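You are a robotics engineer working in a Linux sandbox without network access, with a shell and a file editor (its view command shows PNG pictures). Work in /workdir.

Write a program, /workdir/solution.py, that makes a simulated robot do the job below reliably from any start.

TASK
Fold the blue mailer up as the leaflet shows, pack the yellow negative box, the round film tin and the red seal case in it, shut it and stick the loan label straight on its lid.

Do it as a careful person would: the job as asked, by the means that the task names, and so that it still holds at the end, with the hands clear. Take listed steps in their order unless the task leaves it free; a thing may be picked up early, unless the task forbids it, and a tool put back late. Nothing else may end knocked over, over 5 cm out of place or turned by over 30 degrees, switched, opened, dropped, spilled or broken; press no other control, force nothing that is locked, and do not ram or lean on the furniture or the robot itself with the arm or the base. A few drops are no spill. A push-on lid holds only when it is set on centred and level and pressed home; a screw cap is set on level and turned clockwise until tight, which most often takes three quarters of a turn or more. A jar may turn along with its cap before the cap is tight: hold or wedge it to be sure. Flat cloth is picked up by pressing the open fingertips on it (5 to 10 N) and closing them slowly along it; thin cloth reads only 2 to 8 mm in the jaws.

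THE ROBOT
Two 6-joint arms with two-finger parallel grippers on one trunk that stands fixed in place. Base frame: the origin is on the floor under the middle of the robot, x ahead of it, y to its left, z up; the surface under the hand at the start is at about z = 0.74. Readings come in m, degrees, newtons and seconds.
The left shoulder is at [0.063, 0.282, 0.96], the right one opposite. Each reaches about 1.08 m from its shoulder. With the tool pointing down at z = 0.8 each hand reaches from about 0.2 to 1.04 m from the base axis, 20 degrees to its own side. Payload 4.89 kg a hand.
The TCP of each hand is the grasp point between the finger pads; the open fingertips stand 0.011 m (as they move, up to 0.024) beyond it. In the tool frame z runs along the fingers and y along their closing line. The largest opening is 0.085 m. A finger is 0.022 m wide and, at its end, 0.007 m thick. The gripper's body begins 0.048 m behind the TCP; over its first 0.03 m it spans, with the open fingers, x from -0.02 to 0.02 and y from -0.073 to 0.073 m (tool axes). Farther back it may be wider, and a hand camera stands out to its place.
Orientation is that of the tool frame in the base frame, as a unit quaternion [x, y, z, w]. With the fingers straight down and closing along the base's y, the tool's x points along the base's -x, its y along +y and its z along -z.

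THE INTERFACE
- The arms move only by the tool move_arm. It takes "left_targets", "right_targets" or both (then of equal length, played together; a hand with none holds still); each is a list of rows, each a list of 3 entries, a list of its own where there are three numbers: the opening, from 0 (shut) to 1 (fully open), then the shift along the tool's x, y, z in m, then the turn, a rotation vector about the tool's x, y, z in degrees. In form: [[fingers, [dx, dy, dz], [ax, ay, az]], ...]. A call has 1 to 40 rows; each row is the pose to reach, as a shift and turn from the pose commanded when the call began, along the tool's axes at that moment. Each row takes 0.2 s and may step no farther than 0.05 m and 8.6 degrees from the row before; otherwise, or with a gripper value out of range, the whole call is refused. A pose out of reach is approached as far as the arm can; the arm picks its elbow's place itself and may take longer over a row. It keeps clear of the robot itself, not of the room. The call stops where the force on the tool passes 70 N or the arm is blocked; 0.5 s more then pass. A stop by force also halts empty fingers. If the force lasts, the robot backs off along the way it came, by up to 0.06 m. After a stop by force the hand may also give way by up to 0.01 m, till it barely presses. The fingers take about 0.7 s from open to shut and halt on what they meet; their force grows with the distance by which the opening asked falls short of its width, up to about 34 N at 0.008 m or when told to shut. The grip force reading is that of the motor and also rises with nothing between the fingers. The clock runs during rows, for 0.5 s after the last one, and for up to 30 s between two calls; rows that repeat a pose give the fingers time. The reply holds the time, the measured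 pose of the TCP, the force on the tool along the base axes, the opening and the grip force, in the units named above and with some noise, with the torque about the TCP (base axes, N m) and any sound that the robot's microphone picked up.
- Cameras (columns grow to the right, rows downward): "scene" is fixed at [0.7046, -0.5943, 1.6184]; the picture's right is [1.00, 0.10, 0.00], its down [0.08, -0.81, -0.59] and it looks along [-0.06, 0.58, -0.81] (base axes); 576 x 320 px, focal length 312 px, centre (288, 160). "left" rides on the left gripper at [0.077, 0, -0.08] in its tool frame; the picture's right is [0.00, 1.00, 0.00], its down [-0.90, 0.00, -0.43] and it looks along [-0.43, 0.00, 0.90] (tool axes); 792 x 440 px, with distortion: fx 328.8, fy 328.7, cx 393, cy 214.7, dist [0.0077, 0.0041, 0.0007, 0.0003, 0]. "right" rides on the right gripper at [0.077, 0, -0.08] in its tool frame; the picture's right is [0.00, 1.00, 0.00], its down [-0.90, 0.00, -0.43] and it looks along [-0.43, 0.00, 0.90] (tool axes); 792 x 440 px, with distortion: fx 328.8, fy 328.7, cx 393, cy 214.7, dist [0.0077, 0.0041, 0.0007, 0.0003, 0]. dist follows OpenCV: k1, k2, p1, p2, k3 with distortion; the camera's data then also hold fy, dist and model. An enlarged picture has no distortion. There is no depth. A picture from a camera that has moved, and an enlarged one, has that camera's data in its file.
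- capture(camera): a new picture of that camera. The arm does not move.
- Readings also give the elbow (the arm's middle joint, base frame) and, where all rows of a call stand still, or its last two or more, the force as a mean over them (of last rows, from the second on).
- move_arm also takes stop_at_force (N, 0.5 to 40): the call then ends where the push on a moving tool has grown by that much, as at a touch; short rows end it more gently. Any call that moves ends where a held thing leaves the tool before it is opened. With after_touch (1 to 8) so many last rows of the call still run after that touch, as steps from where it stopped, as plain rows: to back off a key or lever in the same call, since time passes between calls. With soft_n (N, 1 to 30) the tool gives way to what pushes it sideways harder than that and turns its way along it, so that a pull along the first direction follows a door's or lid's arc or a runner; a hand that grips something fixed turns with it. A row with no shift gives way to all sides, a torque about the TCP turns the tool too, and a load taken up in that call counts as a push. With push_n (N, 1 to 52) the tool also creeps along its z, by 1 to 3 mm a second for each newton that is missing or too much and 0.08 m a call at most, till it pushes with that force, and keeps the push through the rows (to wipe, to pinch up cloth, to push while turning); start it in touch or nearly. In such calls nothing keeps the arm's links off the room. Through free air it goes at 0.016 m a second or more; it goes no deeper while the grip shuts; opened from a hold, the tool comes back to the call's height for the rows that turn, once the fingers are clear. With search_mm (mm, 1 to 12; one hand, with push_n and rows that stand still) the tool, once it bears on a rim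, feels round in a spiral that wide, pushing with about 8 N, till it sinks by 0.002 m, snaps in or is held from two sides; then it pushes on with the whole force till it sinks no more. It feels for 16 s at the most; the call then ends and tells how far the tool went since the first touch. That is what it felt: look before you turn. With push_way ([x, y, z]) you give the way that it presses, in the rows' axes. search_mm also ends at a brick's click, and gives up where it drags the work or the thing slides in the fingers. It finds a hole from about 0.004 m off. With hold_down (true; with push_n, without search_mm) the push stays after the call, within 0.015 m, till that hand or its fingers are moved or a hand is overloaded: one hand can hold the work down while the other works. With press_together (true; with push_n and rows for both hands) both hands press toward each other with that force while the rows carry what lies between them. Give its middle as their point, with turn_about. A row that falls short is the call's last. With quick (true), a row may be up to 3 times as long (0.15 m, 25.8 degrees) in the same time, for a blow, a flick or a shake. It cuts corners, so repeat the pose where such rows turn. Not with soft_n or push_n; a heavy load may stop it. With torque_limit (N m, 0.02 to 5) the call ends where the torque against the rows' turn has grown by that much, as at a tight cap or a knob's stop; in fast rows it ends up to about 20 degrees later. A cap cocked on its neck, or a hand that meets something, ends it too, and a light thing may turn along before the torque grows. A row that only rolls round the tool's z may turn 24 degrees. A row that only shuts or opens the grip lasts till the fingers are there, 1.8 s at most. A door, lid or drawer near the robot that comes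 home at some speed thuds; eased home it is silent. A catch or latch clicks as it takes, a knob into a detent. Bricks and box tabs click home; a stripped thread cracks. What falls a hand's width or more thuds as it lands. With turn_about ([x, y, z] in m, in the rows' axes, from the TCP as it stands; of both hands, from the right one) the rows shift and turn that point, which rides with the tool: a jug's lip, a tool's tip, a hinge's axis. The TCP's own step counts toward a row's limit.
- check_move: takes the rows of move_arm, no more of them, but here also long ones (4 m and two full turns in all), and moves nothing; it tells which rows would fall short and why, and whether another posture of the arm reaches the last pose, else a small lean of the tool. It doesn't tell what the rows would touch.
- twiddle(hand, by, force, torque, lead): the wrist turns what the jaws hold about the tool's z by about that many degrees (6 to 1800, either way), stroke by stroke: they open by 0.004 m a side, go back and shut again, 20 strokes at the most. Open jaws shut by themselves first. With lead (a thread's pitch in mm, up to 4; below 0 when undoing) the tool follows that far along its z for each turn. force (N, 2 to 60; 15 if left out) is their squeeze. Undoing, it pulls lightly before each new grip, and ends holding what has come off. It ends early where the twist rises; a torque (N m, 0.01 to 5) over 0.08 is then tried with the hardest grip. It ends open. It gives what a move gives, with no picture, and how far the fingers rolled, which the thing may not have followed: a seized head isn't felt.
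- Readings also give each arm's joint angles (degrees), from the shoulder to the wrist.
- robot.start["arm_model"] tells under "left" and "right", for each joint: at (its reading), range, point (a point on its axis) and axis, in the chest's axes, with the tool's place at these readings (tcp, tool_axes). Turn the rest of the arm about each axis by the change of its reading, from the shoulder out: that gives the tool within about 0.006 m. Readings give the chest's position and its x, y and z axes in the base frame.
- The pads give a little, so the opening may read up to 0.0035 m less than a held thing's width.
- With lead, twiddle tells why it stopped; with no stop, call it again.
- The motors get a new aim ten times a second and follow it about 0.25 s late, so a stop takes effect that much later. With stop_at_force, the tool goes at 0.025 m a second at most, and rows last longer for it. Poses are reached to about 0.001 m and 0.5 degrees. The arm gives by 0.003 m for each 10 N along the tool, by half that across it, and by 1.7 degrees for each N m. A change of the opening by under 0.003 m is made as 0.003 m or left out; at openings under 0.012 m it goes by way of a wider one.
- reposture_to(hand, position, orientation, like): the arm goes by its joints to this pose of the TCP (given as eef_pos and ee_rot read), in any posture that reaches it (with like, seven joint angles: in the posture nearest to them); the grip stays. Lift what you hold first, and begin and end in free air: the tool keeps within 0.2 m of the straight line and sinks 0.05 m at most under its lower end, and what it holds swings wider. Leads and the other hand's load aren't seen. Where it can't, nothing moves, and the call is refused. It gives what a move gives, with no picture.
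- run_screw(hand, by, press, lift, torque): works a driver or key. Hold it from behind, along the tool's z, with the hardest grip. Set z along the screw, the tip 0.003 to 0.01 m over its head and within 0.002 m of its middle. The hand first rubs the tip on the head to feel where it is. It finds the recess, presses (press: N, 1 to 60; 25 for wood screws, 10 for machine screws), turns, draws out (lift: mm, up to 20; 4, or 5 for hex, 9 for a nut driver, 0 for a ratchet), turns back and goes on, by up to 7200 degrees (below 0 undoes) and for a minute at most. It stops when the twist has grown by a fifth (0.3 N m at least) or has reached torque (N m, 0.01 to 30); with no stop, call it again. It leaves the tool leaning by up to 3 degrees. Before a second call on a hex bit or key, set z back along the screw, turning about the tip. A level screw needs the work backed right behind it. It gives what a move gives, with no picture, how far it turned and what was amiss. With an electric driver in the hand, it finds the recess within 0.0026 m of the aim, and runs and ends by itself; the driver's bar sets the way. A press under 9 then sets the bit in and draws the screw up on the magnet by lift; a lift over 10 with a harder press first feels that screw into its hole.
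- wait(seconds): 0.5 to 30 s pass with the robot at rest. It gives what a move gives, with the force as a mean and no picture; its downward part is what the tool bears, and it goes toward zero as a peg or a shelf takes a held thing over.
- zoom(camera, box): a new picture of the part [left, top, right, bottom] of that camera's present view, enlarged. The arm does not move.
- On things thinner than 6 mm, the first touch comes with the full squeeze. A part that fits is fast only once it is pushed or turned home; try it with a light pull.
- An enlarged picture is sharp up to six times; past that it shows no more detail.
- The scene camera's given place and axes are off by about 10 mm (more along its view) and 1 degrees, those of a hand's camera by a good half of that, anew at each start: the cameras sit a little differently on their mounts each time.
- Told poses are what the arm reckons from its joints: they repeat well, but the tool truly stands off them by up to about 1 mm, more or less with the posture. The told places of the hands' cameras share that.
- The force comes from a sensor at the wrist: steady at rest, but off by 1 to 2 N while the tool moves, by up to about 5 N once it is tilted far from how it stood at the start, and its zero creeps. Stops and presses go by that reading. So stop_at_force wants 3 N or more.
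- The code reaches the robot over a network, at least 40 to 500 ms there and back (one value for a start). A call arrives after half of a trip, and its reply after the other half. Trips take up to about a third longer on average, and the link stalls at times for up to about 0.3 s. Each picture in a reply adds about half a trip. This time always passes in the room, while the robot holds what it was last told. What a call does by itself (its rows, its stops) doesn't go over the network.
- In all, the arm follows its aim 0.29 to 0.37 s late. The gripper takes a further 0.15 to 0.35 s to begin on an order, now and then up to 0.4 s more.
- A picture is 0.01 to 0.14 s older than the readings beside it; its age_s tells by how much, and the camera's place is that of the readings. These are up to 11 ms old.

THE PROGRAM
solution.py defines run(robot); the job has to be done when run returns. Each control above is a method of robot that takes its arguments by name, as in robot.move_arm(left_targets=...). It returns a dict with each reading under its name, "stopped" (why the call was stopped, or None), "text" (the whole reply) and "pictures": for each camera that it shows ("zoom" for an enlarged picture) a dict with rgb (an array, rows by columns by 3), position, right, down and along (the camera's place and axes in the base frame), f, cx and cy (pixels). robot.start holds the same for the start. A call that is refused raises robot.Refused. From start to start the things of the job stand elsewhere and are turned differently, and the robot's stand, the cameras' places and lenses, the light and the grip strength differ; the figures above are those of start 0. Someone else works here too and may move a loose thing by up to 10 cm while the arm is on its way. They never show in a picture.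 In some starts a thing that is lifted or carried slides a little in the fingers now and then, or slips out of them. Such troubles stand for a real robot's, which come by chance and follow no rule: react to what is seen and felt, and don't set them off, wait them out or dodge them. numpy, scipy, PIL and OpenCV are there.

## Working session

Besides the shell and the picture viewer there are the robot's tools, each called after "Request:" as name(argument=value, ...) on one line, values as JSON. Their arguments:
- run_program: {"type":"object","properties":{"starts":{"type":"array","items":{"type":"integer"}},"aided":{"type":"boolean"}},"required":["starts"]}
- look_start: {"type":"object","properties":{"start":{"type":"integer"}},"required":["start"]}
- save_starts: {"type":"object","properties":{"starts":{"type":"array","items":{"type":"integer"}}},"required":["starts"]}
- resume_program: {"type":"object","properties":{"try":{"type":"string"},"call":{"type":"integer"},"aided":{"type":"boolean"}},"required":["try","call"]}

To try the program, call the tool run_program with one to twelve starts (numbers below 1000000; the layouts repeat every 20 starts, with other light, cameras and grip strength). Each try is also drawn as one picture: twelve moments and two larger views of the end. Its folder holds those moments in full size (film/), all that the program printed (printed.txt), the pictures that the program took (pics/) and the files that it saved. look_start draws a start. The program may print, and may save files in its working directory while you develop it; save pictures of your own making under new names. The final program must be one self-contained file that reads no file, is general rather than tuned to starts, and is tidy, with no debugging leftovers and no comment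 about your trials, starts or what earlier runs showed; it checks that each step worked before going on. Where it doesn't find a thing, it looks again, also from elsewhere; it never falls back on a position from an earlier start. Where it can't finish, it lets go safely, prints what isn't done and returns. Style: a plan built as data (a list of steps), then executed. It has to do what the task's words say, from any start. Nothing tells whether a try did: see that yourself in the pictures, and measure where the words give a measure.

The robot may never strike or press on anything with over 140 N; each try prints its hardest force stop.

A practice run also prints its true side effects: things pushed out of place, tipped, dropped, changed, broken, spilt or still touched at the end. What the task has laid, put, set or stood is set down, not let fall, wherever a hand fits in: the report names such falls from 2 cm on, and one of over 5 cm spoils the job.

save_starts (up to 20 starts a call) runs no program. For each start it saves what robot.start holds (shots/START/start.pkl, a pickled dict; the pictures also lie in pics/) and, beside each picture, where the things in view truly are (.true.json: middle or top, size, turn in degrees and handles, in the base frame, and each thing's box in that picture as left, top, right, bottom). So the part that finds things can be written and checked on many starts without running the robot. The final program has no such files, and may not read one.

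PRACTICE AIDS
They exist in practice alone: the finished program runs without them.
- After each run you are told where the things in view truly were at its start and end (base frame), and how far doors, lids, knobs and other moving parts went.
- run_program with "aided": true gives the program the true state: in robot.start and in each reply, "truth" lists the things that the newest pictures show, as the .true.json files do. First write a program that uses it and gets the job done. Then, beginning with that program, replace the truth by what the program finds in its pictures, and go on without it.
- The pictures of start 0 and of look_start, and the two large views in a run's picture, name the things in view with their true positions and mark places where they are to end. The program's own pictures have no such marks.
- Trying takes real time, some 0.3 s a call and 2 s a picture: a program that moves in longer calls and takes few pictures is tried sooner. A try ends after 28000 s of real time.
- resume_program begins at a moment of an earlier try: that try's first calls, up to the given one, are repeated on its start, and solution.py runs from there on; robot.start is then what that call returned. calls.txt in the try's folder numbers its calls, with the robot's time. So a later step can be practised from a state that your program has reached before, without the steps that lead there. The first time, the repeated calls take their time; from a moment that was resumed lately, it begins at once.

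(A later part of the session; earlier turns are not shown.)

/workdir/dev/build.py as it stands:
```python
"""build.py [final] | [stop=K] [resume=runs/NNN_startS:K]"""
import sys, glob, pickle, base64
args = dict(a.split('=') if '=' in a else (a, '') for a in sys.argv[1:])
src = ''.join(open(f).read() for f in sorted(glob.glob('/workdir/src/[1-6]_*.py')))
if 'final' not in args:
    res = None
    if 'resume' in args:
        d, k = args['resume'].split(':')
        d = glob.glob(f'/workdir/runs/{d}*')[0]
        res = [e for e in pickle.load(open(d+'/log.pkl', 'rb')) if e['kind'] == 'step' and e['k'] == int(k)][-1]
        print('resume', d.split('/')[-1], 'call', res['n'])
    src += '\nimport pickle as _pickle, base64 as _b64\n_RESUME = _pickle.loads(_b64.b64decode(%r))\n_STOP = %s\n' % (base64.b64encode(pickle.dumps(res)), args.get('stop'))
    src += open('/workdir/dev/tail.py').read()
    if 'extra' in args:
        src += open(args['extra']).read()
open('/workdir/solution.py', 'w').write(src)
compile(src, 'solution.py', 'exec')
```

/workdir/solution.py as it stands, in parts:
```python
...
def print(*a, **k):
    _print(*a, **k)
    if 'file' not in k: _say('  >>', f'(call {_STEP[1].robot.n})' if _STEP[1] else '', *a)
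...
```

```bash
cd /workdir && ls src src_059 && diff -r src src_059; cp src_059/*.py src/ && python3 dev/build.py final && wc solution.py && grep -n -i -E "open\(|pickle|truth|harness|debug|trial|run 0|start [0-9]|layout" solution.py; python3 -c "import ast;ast.parse(open('/workdir/solution.py').read());print('ok')"
```

```text
src:
1_geometry.py
2_rig.py
3_sight.py
4_job.py
5_steps.py
6_plan.py

src_059:
1_geometry.py
2_rig.py
3_sight.py
4_job.py
5_steps.py
6_plan.py
diff -r src/6_plan.py src_059/6_plan.py
6c6
<             for x in np.linspace(low, high, 2 + (high - low) // 14) for y in range(reach, 130, -20)]
---
>             for x in np.linspace(low, high, 2 + (high - low) // 45) for y in range(reach, 130, -20)]
52,53c52,53
<     swept = ground(side, (-95, -60, 232, 60), (-110, 10, 200, 60), (10, 170, 262, 45), (-110, 160, 172, 0))
<     return Step(f'fold the {name} ears in', partial(fold_ears, side), bent(2, **ears), Room(swept, 150, (500, 700)),
---
>     room = Room(ground(side, (-110, 10, 232, 60), (10, 170, 266, 45), (-110, 160, 172, 0)), 150, (500, 700))
>     return Step(f'fold the {name} ears in', partial(fold_ears, side), bent(2, **ears), room,
 1704 10227 80406 solution.py
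483:        def misses(trial):
484:            _, R, t = zip(*model(trial))
490:        def cost(trial):
491:            miss = misses(trial) / (reach / 4)
492:            return np.r_[np.sign(miss) * np.sqrt(np.log1p(miss ** 2)) * reach / 4, (trial - first) / spreads]
628:        values, fit = fit_edges(views, colours, lambda trial: mailer.changed(dict(zip(keys, trial))).solids(names),
738:                             lambda trial: [(prism, turn_z(trial[2]), vec(*trial[:2], around[2]))], place, vec(5, 5, 5))
ok
```

```bash
cd /workdir && sed -n 1,560p solution.py
```

```text
"""Folds the blue mailer, packs three things in it, shuts it and sticks the loan label on its lid.

Lengths are in mm, angles in degrees, forces in N. The mailer's frame has its origin on the table under the middle of
its floor, X toward the lid, Y to the left and Z up. A pose is that of a hand's TCP, with the opening of its fingers.
"""
import copy
import math
import re
from collections import namedtuple
from functools import partial

import cv2
import numpy as np
from scipy.optimize import least_squares
from scipy.spatial.transform import Rotation

# ---------------------------------------------------------------------------------------------------------- geometry

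HANDS = ('left', 'right')
TABLE = 740.
FULL_OPENING = 85.
UP = np.array([0., 0., 1.])
DOWN = np.diag([-1., 1., -1.])

Pose = namedtuple('Pose', 'p R g')


class Hitch(Exception):
    """Something did not go as planned; the step may be tried again after a new look."""


def vec(*parts):
    return np.array(parts, float)


def cos(angle):
    return math.cos(math.radians(angle))


def sin(angle):
    return math.sin(math.radians(angle))


def wrap(angle, period=360):
    return (angle + period / 2) % period - period / 2


def turn_y(angle):
    return np.array([[cos(angle), 0, sin(angle)], [0, 1, 0], [-sin(angle), 0, cos(angle)]])


def turn_z(angle):
    return np.array([[cos(angle), -sin(angle), 0], [sin(angle), cos(angle), 0], [0, 0, 1]])


def lean(toward, by, camera=180):
    """The tool pointing down with its camera on the bearing `camera`, then tipped `by` to the bearing `toward`."""
    return turn_z(toward) @ turn_y(by) @ turn_z(camera - 180 - toward) @ DOWN


def tip_length(g):
    return float(np.interp(g, [0, .25, .5, .75, 1], [23.6, 23.6, 22, 17.6, 10.6]))


def tip_corners(g, sides=(-1, 1)):
    """The corners of the fingertips along the tool's axes, from the point midway between the tips."""
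    return np.array([(x, side * (FULL_OPENING / 2 * g + y), z)
                     for x in (-11, 11) for side in sides for y, z in ((0, 0), (4.5, 0), (10, -6))])


def tip_at(point, R, g=0., across=0.):
    """The pose that brings the point between the fingertips, or one `across` along the closing line, to `point`."""
    return Pose(vec(*point) - R @ vec(0, across, tip_length(g)), R, g)


def pad_at(point, R, g, way):
    """The pose that brings the tip of the pad that lies toward `way` to `point`."""
    return tip_at(point, R, g, np.sign(R[:, 1] @ way) * FULL_OPENING / 2 * g)


def against(point, R, normal=UP, g=0.):
    """The pose in which the fingertips just touch, at `point`, a surface with that normal."""
    return tip_at(vec(*point) + normal * (tip_corners(g) @ R.T @ -normal).max(), R, g)


def one_against(point, R, normal, g, way):
    """Like `against`, for the one finger that lies toward `way`."""
    side = np.sign(R[:, 1] @ way)
    across = side * (FULL_OPENING / 2 * g + 2.25)
    corners = tip_corners(g, [side]) - vec(0, across, 0)
    return tip_at(point + normal * (corners @ R.T @ -normal).max(), R, g, across)


def shifted(pose, by, g=None):
    return Pose(pose.p + by, pose.R, pose.g if g is None else g)


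def looking(point, distance, camera=180, slant=0):
    """The pose in which a hand's camera looks at `point` from the bearing `camera`, `slant` off the vertical."""
    R = turn_z(camera - 180) @ DOWN @ turn_y(25.5 - slant)
    return Pose(vec(*point) - R @ (distance * vec(-.43, 0, .903) + vec(77, 0, -80)), R, 1.)


class Frame:
    """A level frame in the room. With `mirror` its Y runs to the right, so that poses serve for either side."""

    def __init__(self, x, y, yaw, z=TABLE, mirror=False):
        self.origin, self.yaw, self.mirror = vec(x, y, z), yaw, mirror
        self.flip = np.diag([1., -1. if mirror else 1., 1.])
        self.R = turn_z(yaw) @ self.flip

    def __call__(self, item):
        """A point, points, a pose or a list of poses, from this frame into the robot's."""
        if isinstance(item, Pose):
            return Pose(self(item.p), self.R @ item.R @ self.flip, item.g)
        if isinstance(item, list):
            return [self(part) for part in item]
        return self.origin + np.asarray(item) @ self.R.T

    def local(self, item):
        if isinstance(item, Pose):
            return Pose(self.local(item.p), self.R.T @ item.R @ self.flip, item.g)
        return (np.asarray(item) - self.origin) @ self.R


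class Prism:
    """A convex outline drawn out from z = 0 to `height`. `bare(a, b)` tells sides that lack the faces' colour."""

    def __init__(self, outline, height, bare=lambda a, b: False):
        start = np.array(outline, float)
        if cv2.contourArea(np.float32(start), oriented=True) < 0:
            start = start[::-1]
        end = np.roll(start, -1, 0)
        lengths = np.linalg.norm(end - start, axis=1)
        along = np.c_[(end - start) / lengths[:, None], 0 * lengths]
        self.sides = len(start)
        self.corners = np.array([(*point, z) for z in (0, height) for point in start])
        self.normals = np.vstack([np.cross(along, UP), -UP, UP])
        self.offsets = np.r_[(self.normals[:-2, :2] * start).sum(1), 0, height]
        self.coloured = np.array([not bare(a, b) for a, b in zip(start, end)] + [True, True])
        marks = [((*(a + (b - a) * (k + .5) / count), z), way)
                 for a, b, way, count in zip(start, end, along, np.ceil(lengths / 6).astype(int))
                 for k in range(count) for z in (0, height)]
        self.marks, self.tangents = (np.array(part) for part in zip(*marks))


def rectangle(length, width):
    return [(x * length / 2, y * width / 2) for x, y in ((-1, -1), (1, -1), (1, 1), (-1, 1))]


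# -------------------------------------------------------------------------------------------------------- the mailer

BOARD = 3.
RIM = 66.
FLOOR = rectangle(123, 217)
Panel = namedtuple('Panel', 'parent hinge outward outline')


def blank():
    """The panels of the flat mailer; each hangs by a crease on its parent. L and R name those of the two sides."""
    def both(half):
        return half + [(x, -y) for x, y in half[::-1]]

    panels = {
        'floor': Panel(None, None, None, both([(-61.5, 108.3), (61.5, 108.3)])),
        'front': Panel('floor', (-61.5, 0), (-1, 0), both([(-124.3, 104.7), (-61.5, 104.7)])),
        'back': Panel('floor', (61.5, 0), (1, 0), both([(61.5, 104.7), (124.5, 104.7)])),
        'lid': Panel('back', (124.5, 0), (1, 0), both([(124.5, 97.3), (244, 97.3)])),
        'flap': Panel('lid', (244, 0), (1, 0), both([(244, 92.5), (282, 92.5), (295, 86), (300, 73)]))}
    ear = [(66, 104.7), (66, 159.5), (69, 162.4), (106.5, 162.4), (119.7, 138), (122.4, 104.7)]
    wing = [(127, 97.3), (129, 109), (139, 123.5), (157, 139), (178, 151), (218, 151), (237, 97.3)]
    for side, sign in (('L', 1), ('R', -1)):
        for name, parent, outline in (
                ('front ear', 'front', [(-x, y) for x, y in ear]),
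                ('back ear', 'back', ear),
                ('outer', 'floor', [(-62.5, 108.3), (-62.5, 171.4), (62.5, 171.4), (62.5, 108.3)]),
                ('top', side + 'outer', [(-58.7, 171.4), (-58.7, 178), (58.7, 178), (58.7, 171.4)]),
                ('inner', side + 'top', [(-58.4, 178), (-55.8, 239.8), (55.8, 239.8), (58.4, 178)]),
                ('wing', 'lid', wing)):
            outline = [(x, sign * y) for x, y in outline]
            panels[side + name] = Panel(parent, (0, outline[0][1]), (0, sign), outline)
    return panels


PANELS = blank()


def panel_prism(name):
    creases = [panel for other, panel in PANELS.items() if panel.parent and name in (other, panel.parent)]

    def cut(a, b):
        return not any(max(abs((end - crease.hinge) @ crease.outward) for end in (a, b)) < .1 for crease in creases)
    return Prism(PANELS[name].outline, BOARD, cut)


PRISMS = {name: panel_prism(name) for name in PANELS}


def folded(bends, R=np.eye(3), t=np.zeros(3)):
    """Where each panel lies, as (R, t), when the creases are bent by the given angles and the floor lies at (R, t)."""
    places = {'floor': (R, t)}
    for name, (parent, hinge, outward, _) in PANELS.items():
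        if parent:
            base, shift = places[parent]
            angle, out, pivot = bends.get(name, 0), vec(*outward, 0), vec(*hinge, BOARD / 2)
            swing = np.outer(UP, out) - np.outer(out, UP)
            turn = np.eye(3) + sin(angle) * swing + (1 - cos(angle)) * swing @ swing
            places[name] = base @ turn, base @ (pivot - turn @ pivot) + shift
    return places


def spot(name, point, bends):
    """Where a point of the flat blank is once it is folded, and the normal of that panel's outer face."""
    R, t = folded(bends)[name]
    return R @ vec(*point) + t, -R[:, 2]


def pushing(name, x, y, R, bends):
    """The pose in which the shut fingers touch a panel's outer face."""
    point, normal = spot(name, (x, y, 0), bends)
    return against(point, R, normal)


# -------------------------------------------------------------------------------------------------------------- arms

class Rig:
    """Both arms. It keeps each hand's aim, so that paths can be given as poses in the robot's frame."""

    GIVE = 2.3  # N for each mm that an arm gives

    def __init__(self, robot):
        self.robot, self.reply, self.clicked = robot, robot.start, False
        self.aim = {hand: self.measured(hand, min(1., self.width(hand) / FULL_OPENING)) for hand in HANDS}

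    def measured(self, hand, g=None):
        R = Rotation.from_quat(self.reply[hand + '_ee_rot']).as_matrix()
        return Pose(1000 * vec(*self.reply[hand + '_eef_pos']), R, self.aim[hand].g if g is None else g)

    def width(self, hand):
        return 1000 * self.reply[hand + '_width']

    def grip(self, hand):
        return self.reply[hand + '_grasp_force']

    def force(self, hand):
        return vec(*self.reply[hand + '_wrist_force'])

    def rows(self, paths, step):
        """Cuts paths that are played together into rows no longer than `step`; a shorter path waits at its end."""
        rows = {hand: [self.aim[hand]] for hand in paths}
        for k in range(max(map(len, paths.values()))):
            legs = {hand: (rows[hand][-1], path[min(k, len(path) - 1)]) for hand, path in paths.items()}
            spins = {hand: Rotation.from_matrix(a.R.T @ b.R).as_rotvec() for hand, (a, b) in legs.items()}
            length = max(np.linalg.norm(b.p - a.p) for a, b in legs.values())
            angle = np.degrees(max(map(np.linalg.norm, spins.values())))
            count = math.ceil(max(length / step, angle / 7.5, .1) - 1e-6)
            for hand, (a, b) in legs.items():
                rows[hand] += [Pose(a.p + (b.p - a.p) * t, a.R @ Rotation.from_rotvec(spins[hand] * t).as_matrix(), b.g)
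                               for t in np.arange(1, count + 1) / count]
        return {hand: poses[1:] for hand, poses in rows.items()}

    def targets(self, hand, poses):
        origin, axes, _ = self.aim[hand]
        return [[float(g), (axes.T @ (p - origin) / 1000).tolist(),
                 Rotation.from_matrix(axes.T @ R).as_rotvec(True).tolist()] for p, R, g in poses]

    def reaches(self, hand, poses):
        return 'fall short' not in self.robot.check_move(**{hand + '_targets': self.targets(hand, poses)})['text']

    def play(self, paths, step=40, settle=0, carrying=False, **options):
        """Moves along the paths; gives None, or why the move was cut short."""
        rows = self.rows({hand: path if isinstance(path, list) else [path] for hand, path in paths.items()}, step)
        rows = {hand: poses + poses[-1:] * settle for hand, poses in rows.items()}
        while any(rows.values()):
            count = 1
            while count < min(40, *map(len, rows.values())) and all(
                    np.trace(self.aim[hand].R.T @ poses[count].R) > -.85 for hand, poses in rows.items()):
                count += 1
            self.reply = self.robot.move_arm(
                **{hand + '_targets': self.targets(hand, poses[:count]) for hand, poses in rows.items()}, **options)
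            text = self.reply['text']
            self.clicked |= 'click' in text
            why = self.reply['stopped'] or next((line for line in text.splitlines() if 'out of reach' in line), None)
            for hand, poses in rows.items():
                last = poses[count - 1]
                self.aim[hand] = self.measured(hand, last.g) if why or 'push_n' in options else last
            if why and (carrying or 'left the tool' not in why):
                return why
            if why:
                row = int(re.search(r'row (\d+)', why).group(1))
                rows = self.rows({hand: poses[row - 1:] for hand, poses in rows.items()}, step)
            else:
                rows = {hand: poses[count:] for hand, poses in rows.items()}
        return None

    def go(self, paths, limit=None, **how):
        """Moves along the paths, and never pushes harder than `limit`."""
        why = self.play(paths, **how, **({'stop_at_force': limit} if limit else {}))
        if why:
            raise Hitch(why)

    def glide(self, paths, **how):
        """A move that ends in free air, where the hands stand at their aims."""
        self.go(paths, settle=1, **how)
        for hand in paths:
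            self.aim[hand] = self.measured(hand)

    def unwind(self, hand, pose):
        """Goes to a pose by the joints, in a posture like that of the start."""
        self.reply = self.robot.reposture_to(
            hand=hand, position=(pose.p / 1000).tolist(), orientation=Rotation.from_matrix(pose.R).as_quat().tolist(),
            like=self.robot.start[hand + '_joint angles'])
        self.aim[hand] = self.measured(hand)

    def feel(self, hand, way, step=2, force=4, **how):
        """Moves by `way` at most, till the hand touches something; gives its pose there."""
        why = self.play({hand: shifted(self.aim[hand], way)}, step, stop_at_force=force, **how)
        if not why or 'as much as was asked' not in why:
            raise Hitch(why or 'felt nothing where something should be')
        return self.aim[hand]

    def bear(self, hand, force):
        """Presses down with that force, and keeps it up until the hand is moved."""
        pose = self.aim[hand]
        self.go({hand: pose}, settle=7, push_n=force, push_way=(pose.R.T @ -UP).tolist(), hold_down=True)
        self.aim[hand] = shifted(self.aim[hand], -UP * force / self.GIVE)

    def rise(self, hand, height, step=12, **how):
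        self.glide({hand: shifted(self.aim[hand], height * UP)}, step=step, **how)

    def fingers(self, hand, g, **how):
        self.go({hand: self.aim[hand]._replace(g=g)}, settle=3, **how)


class Work:
    """Work at the mailer. Poses are written for the right hand, with the left one helping; side 'L' mirrors them."""

    def __init__(self, job, side='R'):
        self.job, self.rig, self.side = job, job.rig, side
        self.hand, self.helper = HANDS if side == 'L' else HANDS[::-1]
        self.frame, self.way_out = job.mailer.frame(mirror=side == 'L'), None

    def bend(self, name):
        bends = self.job.mailer.bends
        return bends[name] if name in bends else bends[self.side + name]

    def paths(self, path, helper):
        return {hand: self.frame(way) for hand, way in ((self.hand, path), (self.helper, helper)) if way is not None}

    def go(self, path=None, helper=None, **how):
        self.rig.go(self.paths(path, helper), **how)

    def glide(self, path=None, helper=None, **how):
        self.rig.glide(self.paths(path, helper), **how)

    def feel(self, way, **how):
        return self.frame.local(self.rig.feel(self.hand, self.frame.R @ way, **how))

    def hold(self, pose, force=30, approach=(-25, 25, 90)):
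        """The helper comes down on the mailer at `pose` and holds it there."""
        self.way_out = [shifted(pose, 12 * UP), shifted(pose, vec(*approach))]
        self.glide(helper=self.way_out[1])
        self.job.confirm(self.helper)
        self.glide(helper=[shifted(pose, vec(*approach) * 20 / approach[2]), shifted(pose, 6 * UP)], step=20)
        self.rig.feel(self.helper, -18 * UP)
        self.rig.bear(self.helper, force)

    def dwell(self, seconds):
        """A crease that is held bent for a while springs back less."""
        if seconds:
            self.job.robot.wait(seconds=seconds)

    def release(self):
        self.glide(helper=self.way_out, step=15)


# ------------------------------------------------------------------------------------------------------------- sight

class View:
    """A hand camera's picture, freed of distortion. `clear` leaves out the fingers, unless what they hold is wanted."""

    def __init__(self, hand, picture, opening, mount, holding=False):
        self.hand = hand
        self.focal = vec(picture['f'], picture.get('fy', picture['f']))
        self.centre = vec(picture['cx'], picture['cy']) - .5
        lens = np.array([[self.focal[0], 0, self.centre[0]], [0, self.focal[1], self.centre[1]], [0, 0, 1]])
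        rows, columns = picture['rgb'].shape[:2]
        distortion = vec(*picture.get('dist', [0] * 5))
        u, v = cv2.initUndistortRectifyMap(lens, distortion, None, lens, (columns, rows), cv2.CV_32F)
        self.rgb = cv2.remap(np.float32(picture['rgb']), u, v, cv2.INTER_LINEAR, borderMode=cv2.BORDER_REPLICATE)
        self.told = 1000 * vec(*picture['position']), np.array([picture[k] for k in ('right', 'down', 'along')], float)
        self.remount(mount)
        x, y = np.meshgrid(abs(np.arange(columns) - self.centre[0]), np.arange(rows) - self.centre[1])
        x, y = x / self.focal[0], y / self.focal[1] - .12
        self.clear = (y < 0) | (x > .47 + 1.4 * y) | ((x < .25 * opening - .03) & (y < .48)) | holding
        self.clear &= (u > 3) & (u < columns - 4) & (v > 3) & (v < rows - 4)

    def remount(self, mount):
        """Corrects the told place of the camera by a shift and a turn along its own axes."""
        position, axes = self.told
        self.position = position + mount[:3] @ axes
        self.axes = Rotation.from_rotvec(np.radians(mount[3:])).as_matrix() @ axes

    def project(self, points):
        local = (points - self.position) @ self.axes.T
        return self.centre + self.focal * local[..., :2] / np.maximum(local[..., 2:], 20)

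    def through(self, *windows):
        """The same view, clear only where it looks through all of these convex outlines."""
        view = copy.copy(self)
        for window in windows:
            within = cv2.fillConvexPoly(np.zeros(self.clear.shape, np.uint8), np.int32(self.project(window).round()), 1)
            view.clear = view.clear & (within > 0)
        return view

    def rays(self, pixels):
        return np.c_[(pixels - self.centre) / self.focal, np.ones(len(pixels))] @ self.axes


def sample(image, pixels):
    pixels = np.float32(pixels)
    return cv2.remap(np.float32(image), pixels[..., 0], pixels[..., 1], cv2.INTER_LINEAR)


def first_met(view, pixels, solids):
    """For each pixel: whether it should show the colour of the solids, and the depth of what it shows."""
    rays = view.rays(pixels)
    depth, coloured = np.full(len(rays), np.inf), np.zeros(len(rays), bool)
    for prism, R, t in solids:
        slope = rays @ R @ prism.normals.T
        crossing = (prism.offsets - prism.normals @ ((view.position - t) @ R)) / np.where(slope == 0, 1e-9, slope)
        entry = np.where(slope < 0, crossing, -np.inf)
        near = entry.max(1)
        met = (near > 0) & (near < np.where(slope < 0, np.inf, crossing).min(1)) & (near < depth)
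        depth[met], coloured[met] = near[met], prism.coloured[entry[met].argmax(1)]
    return coloured, depth


Edges = namedtuple('Edges', 'solid marks normals found expected')


def find_edges(view, colour, solids, reach):
    """Finds, within `reach` pixels, the visible borders of the solids' colour, which is where `colour` is above 0."""
    solid = np.concatenate([[k] * len(prism.marks) for k, (prism, _, _) in enumerate(solids)])
    marks = np.vstack([prism.marks for prism, _, _ in solids])
    points = np.vstack([prism.marks @ R.T + t for prism, R, t in solids])
    pixels = view.project(points)
    along = view.project(points + np.vstack([prism.tangents @ R.T for prism, R, _ in solids])) - pixels
    along /= np.linalg.norm(along, axis=1, keepdims=True) + 1e-9
    normals = along[:, ::-1] * [1, -1]
    shown, depth = first_met(view, np.vstack([pixels + k * normals for k in (-1.2, -.1, .1, 1.2)]), solids)
    shown, depth = shown.reshape(4, -1), depth.reshape(4, -1)[1:3].min(0)
    border = (shown[0] == shown[1]) & (shown[1] != shown[2]) & (shown[2] == shown[3])
    border &= abs(depth - (points - view.position) @ view.axes[2]) < 2
    border &= sample(view.clear, pixels[None])[0] > .99
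    normals[shown[2]] *= -1
    solid, marks, pixels, along, normals = (part[border] for part in (solid, marks, pixels, along, normals))
    if not border.any():
        return Edges(solid, marks, normals, pixels, 0)
    steps = np.arange(-reach - 2, reach + 2.1, .5)
    line = pixels[:, None] + steps[:, None] * normals[:, None]
    profile = sum(sample(colour, line + k * along[:, None]) for k in (-1.3, 0, 1.3)) / 3
    drop = profile[:, 2:-6] - profile[:, 6:-2]
    inside, outside = profile[:, :-8], np.minimum(profile[:, 6:-2], profile[:, 8:])
    worth = drop * (inside > 3) * (outside < .4 * inside) * (1 - .5 * (steps[4:-4] / reach) ** 2)
    rows, best = np.arange(len(pixels)), worth.argmax(1).clip(1, drop.shape[1] - 2)
    before, peak, after = (drop[rows, best + k] for k in (-1, 0, 1))
    vertex = (before - after) / np.minimum(2 * (before - 2 * peak + after), -1e-6)
    offset = steps[4:-4][best] + .5 * vertex.clip(-1, 1)
    good = worth[rows, best] > 6
    return Edges(solid[good], marks[good], normals[good], (pixels + offset[:, None] * normals)[good], len(pixels))


def fit_edges(views, colours, model, values, spreads, reaches=(8, 4, 2.5, 2.5)):
    """Adjusts `values` so that the solids `model(values)` meet the colour's borders in the views.

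    Gives the values and the share of the expected border that was met.
    """
    first = values = vec(*values)
    for reach in reaches:
        edges = [find_edges(view, colour, model(values), reach) for view, colour in zip(views, colours)]

        def misses(trial):
            _, R, t = zip(*model(trial))
            R, t = np.array(R), np.array(t)
            return np.concatenate([
                ((view.project(np.einsum('nij,nj->ni', R[e.solid], e.marks) + t[e.solid]) - e.found) * e.normals).sum(1)
                for view, e in zip(views, edges)])

        def cost(trial):
            miss = misses(trial) / (reach / 4)
            return np.r_[np.sign(miss) * np.sqrt(np.log1p(miss ** 2)) * reach / 4, (trial - first) / spreads]
        values = least_squares(cost, values, max_nfev=12, ftol=1e-3).x
    return values, (abs(misses(values)) < 1.2).sum() / max(1, sum(e.expected for e in edges))


def drawn(view, solids):
    """The picture, 1 for their colour and 0 for the rest, that the solids should give."""
    image = np.zeros(view.clear.shape, np.float32)
    placed = [(prism, prism.corners @ R.T + t, (view.position - t) @ R) for prism, R, t in solids]
    for prism, corners, eye in sorted(placed, key=lambda entry: entry[1][:, 2].mean()):
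        pixels, n = np.int32(view.project(corners) * 8), prism.sides
        for k in np.flatnonzero(prism.normals @ eye > prism.offsets)[::-1]:
            face = pixels[[k, (k + 1) % n, (k + 1) % n + n, k + n]] if k < n else pixels[(k - n) * n:][:n]
            cv2.fillConvexPoly(image, face, float(prism.coloured[k]), shift=3)
    return image


def match(views, evidence, shapes, around, radius, yaws, cell):
    """Where on the level of `around` a pattern best fits; gives (x, y, yaw) and a score of 1 at most.

    `evidence(view)` runs from -1 to 1. `shapes` are convex outlines, one over the other, each with the evidence
    that it asks for.
    """
    half = int(max(np.linalg.norm(outline, axis=1).max() for outline, _ in shapes) / cell) + 1
    ticks = np.arange(-(radius // cell) - half, radius // cell + half + 1) * cell
    x, y = np.meshgrid(around[0] + ticks, around[1] + ticks, indexing='ij')
    level = np.dstack([x, y, 0 * x + around[2]])
    seen = sum(sample(evidence(view) * view.clear, view.project(level)) for view in views)
    count = sum(sample(view.clear, view.project(level)) for view in views)
    seen, count = seen / np.maximum(count, 1), np.minimum(count, 1)
    best = None, 0
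    for yaw in yaws:
        pattern = np.zeros((2 * half + 1,) * 2, np.float32)
        for outline, weight in shapes:
            corners = (np.array(outline) @ turn_z(yaw)[:2, :2].T)[:, ::-1] / cell + half
            cv2.fillConvexPoly(pattern, np.int32(corners * 8), weight, shift=3)
        pattern /= abs(pattern).sum()
        scores = cv2.matchTemplate(seen, pattern, cv2.TM_CCORR)
        scores /= np.maximum(cv2.matchTemplate(count, abs(pattern), cv2.TM_CCORR), .6) ** .7
        row, column = np.unravel_index(scores.argmax(), scores.shape)
        if scores[row, column] > best[1]:
            best = vec(x[row + half, 0], y[0, column + half], yaw), scores[row, column]
    return best


# ------------------------------------------------------------------------------------------------- seeing the mailer

GOOD_FIT = .6


def blue(view):
    return view.rgb[..., 2] - 1.25 * view.rgb[..., 0]


def blue_evidence(view):
    """1 where the picture shows the mailer's blue, -1 where it shows anything else, its cut edges included."""
    smooth = cv2.GaussianBlur(view.rgb, (0, 0), .6)
    hue = (smooth[..., 2] - smooth[..., 0]) / (np.minimum(smooth.sum(-1), 260) + 10)
    level = np.maximum(cv2.dilate(hue, np.ones((7, 7))), .27)
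    return np.clip((hue / level - .525) / .175, -1, 1)


class Mailer:
    """Where the mailer stands and how far its creases are bent."""

    PLACE = ('x', 'y', 'yaw')

    def __init__(self, place, bends):
        self.place, self.bends = vec(*place), dict(bends)
```

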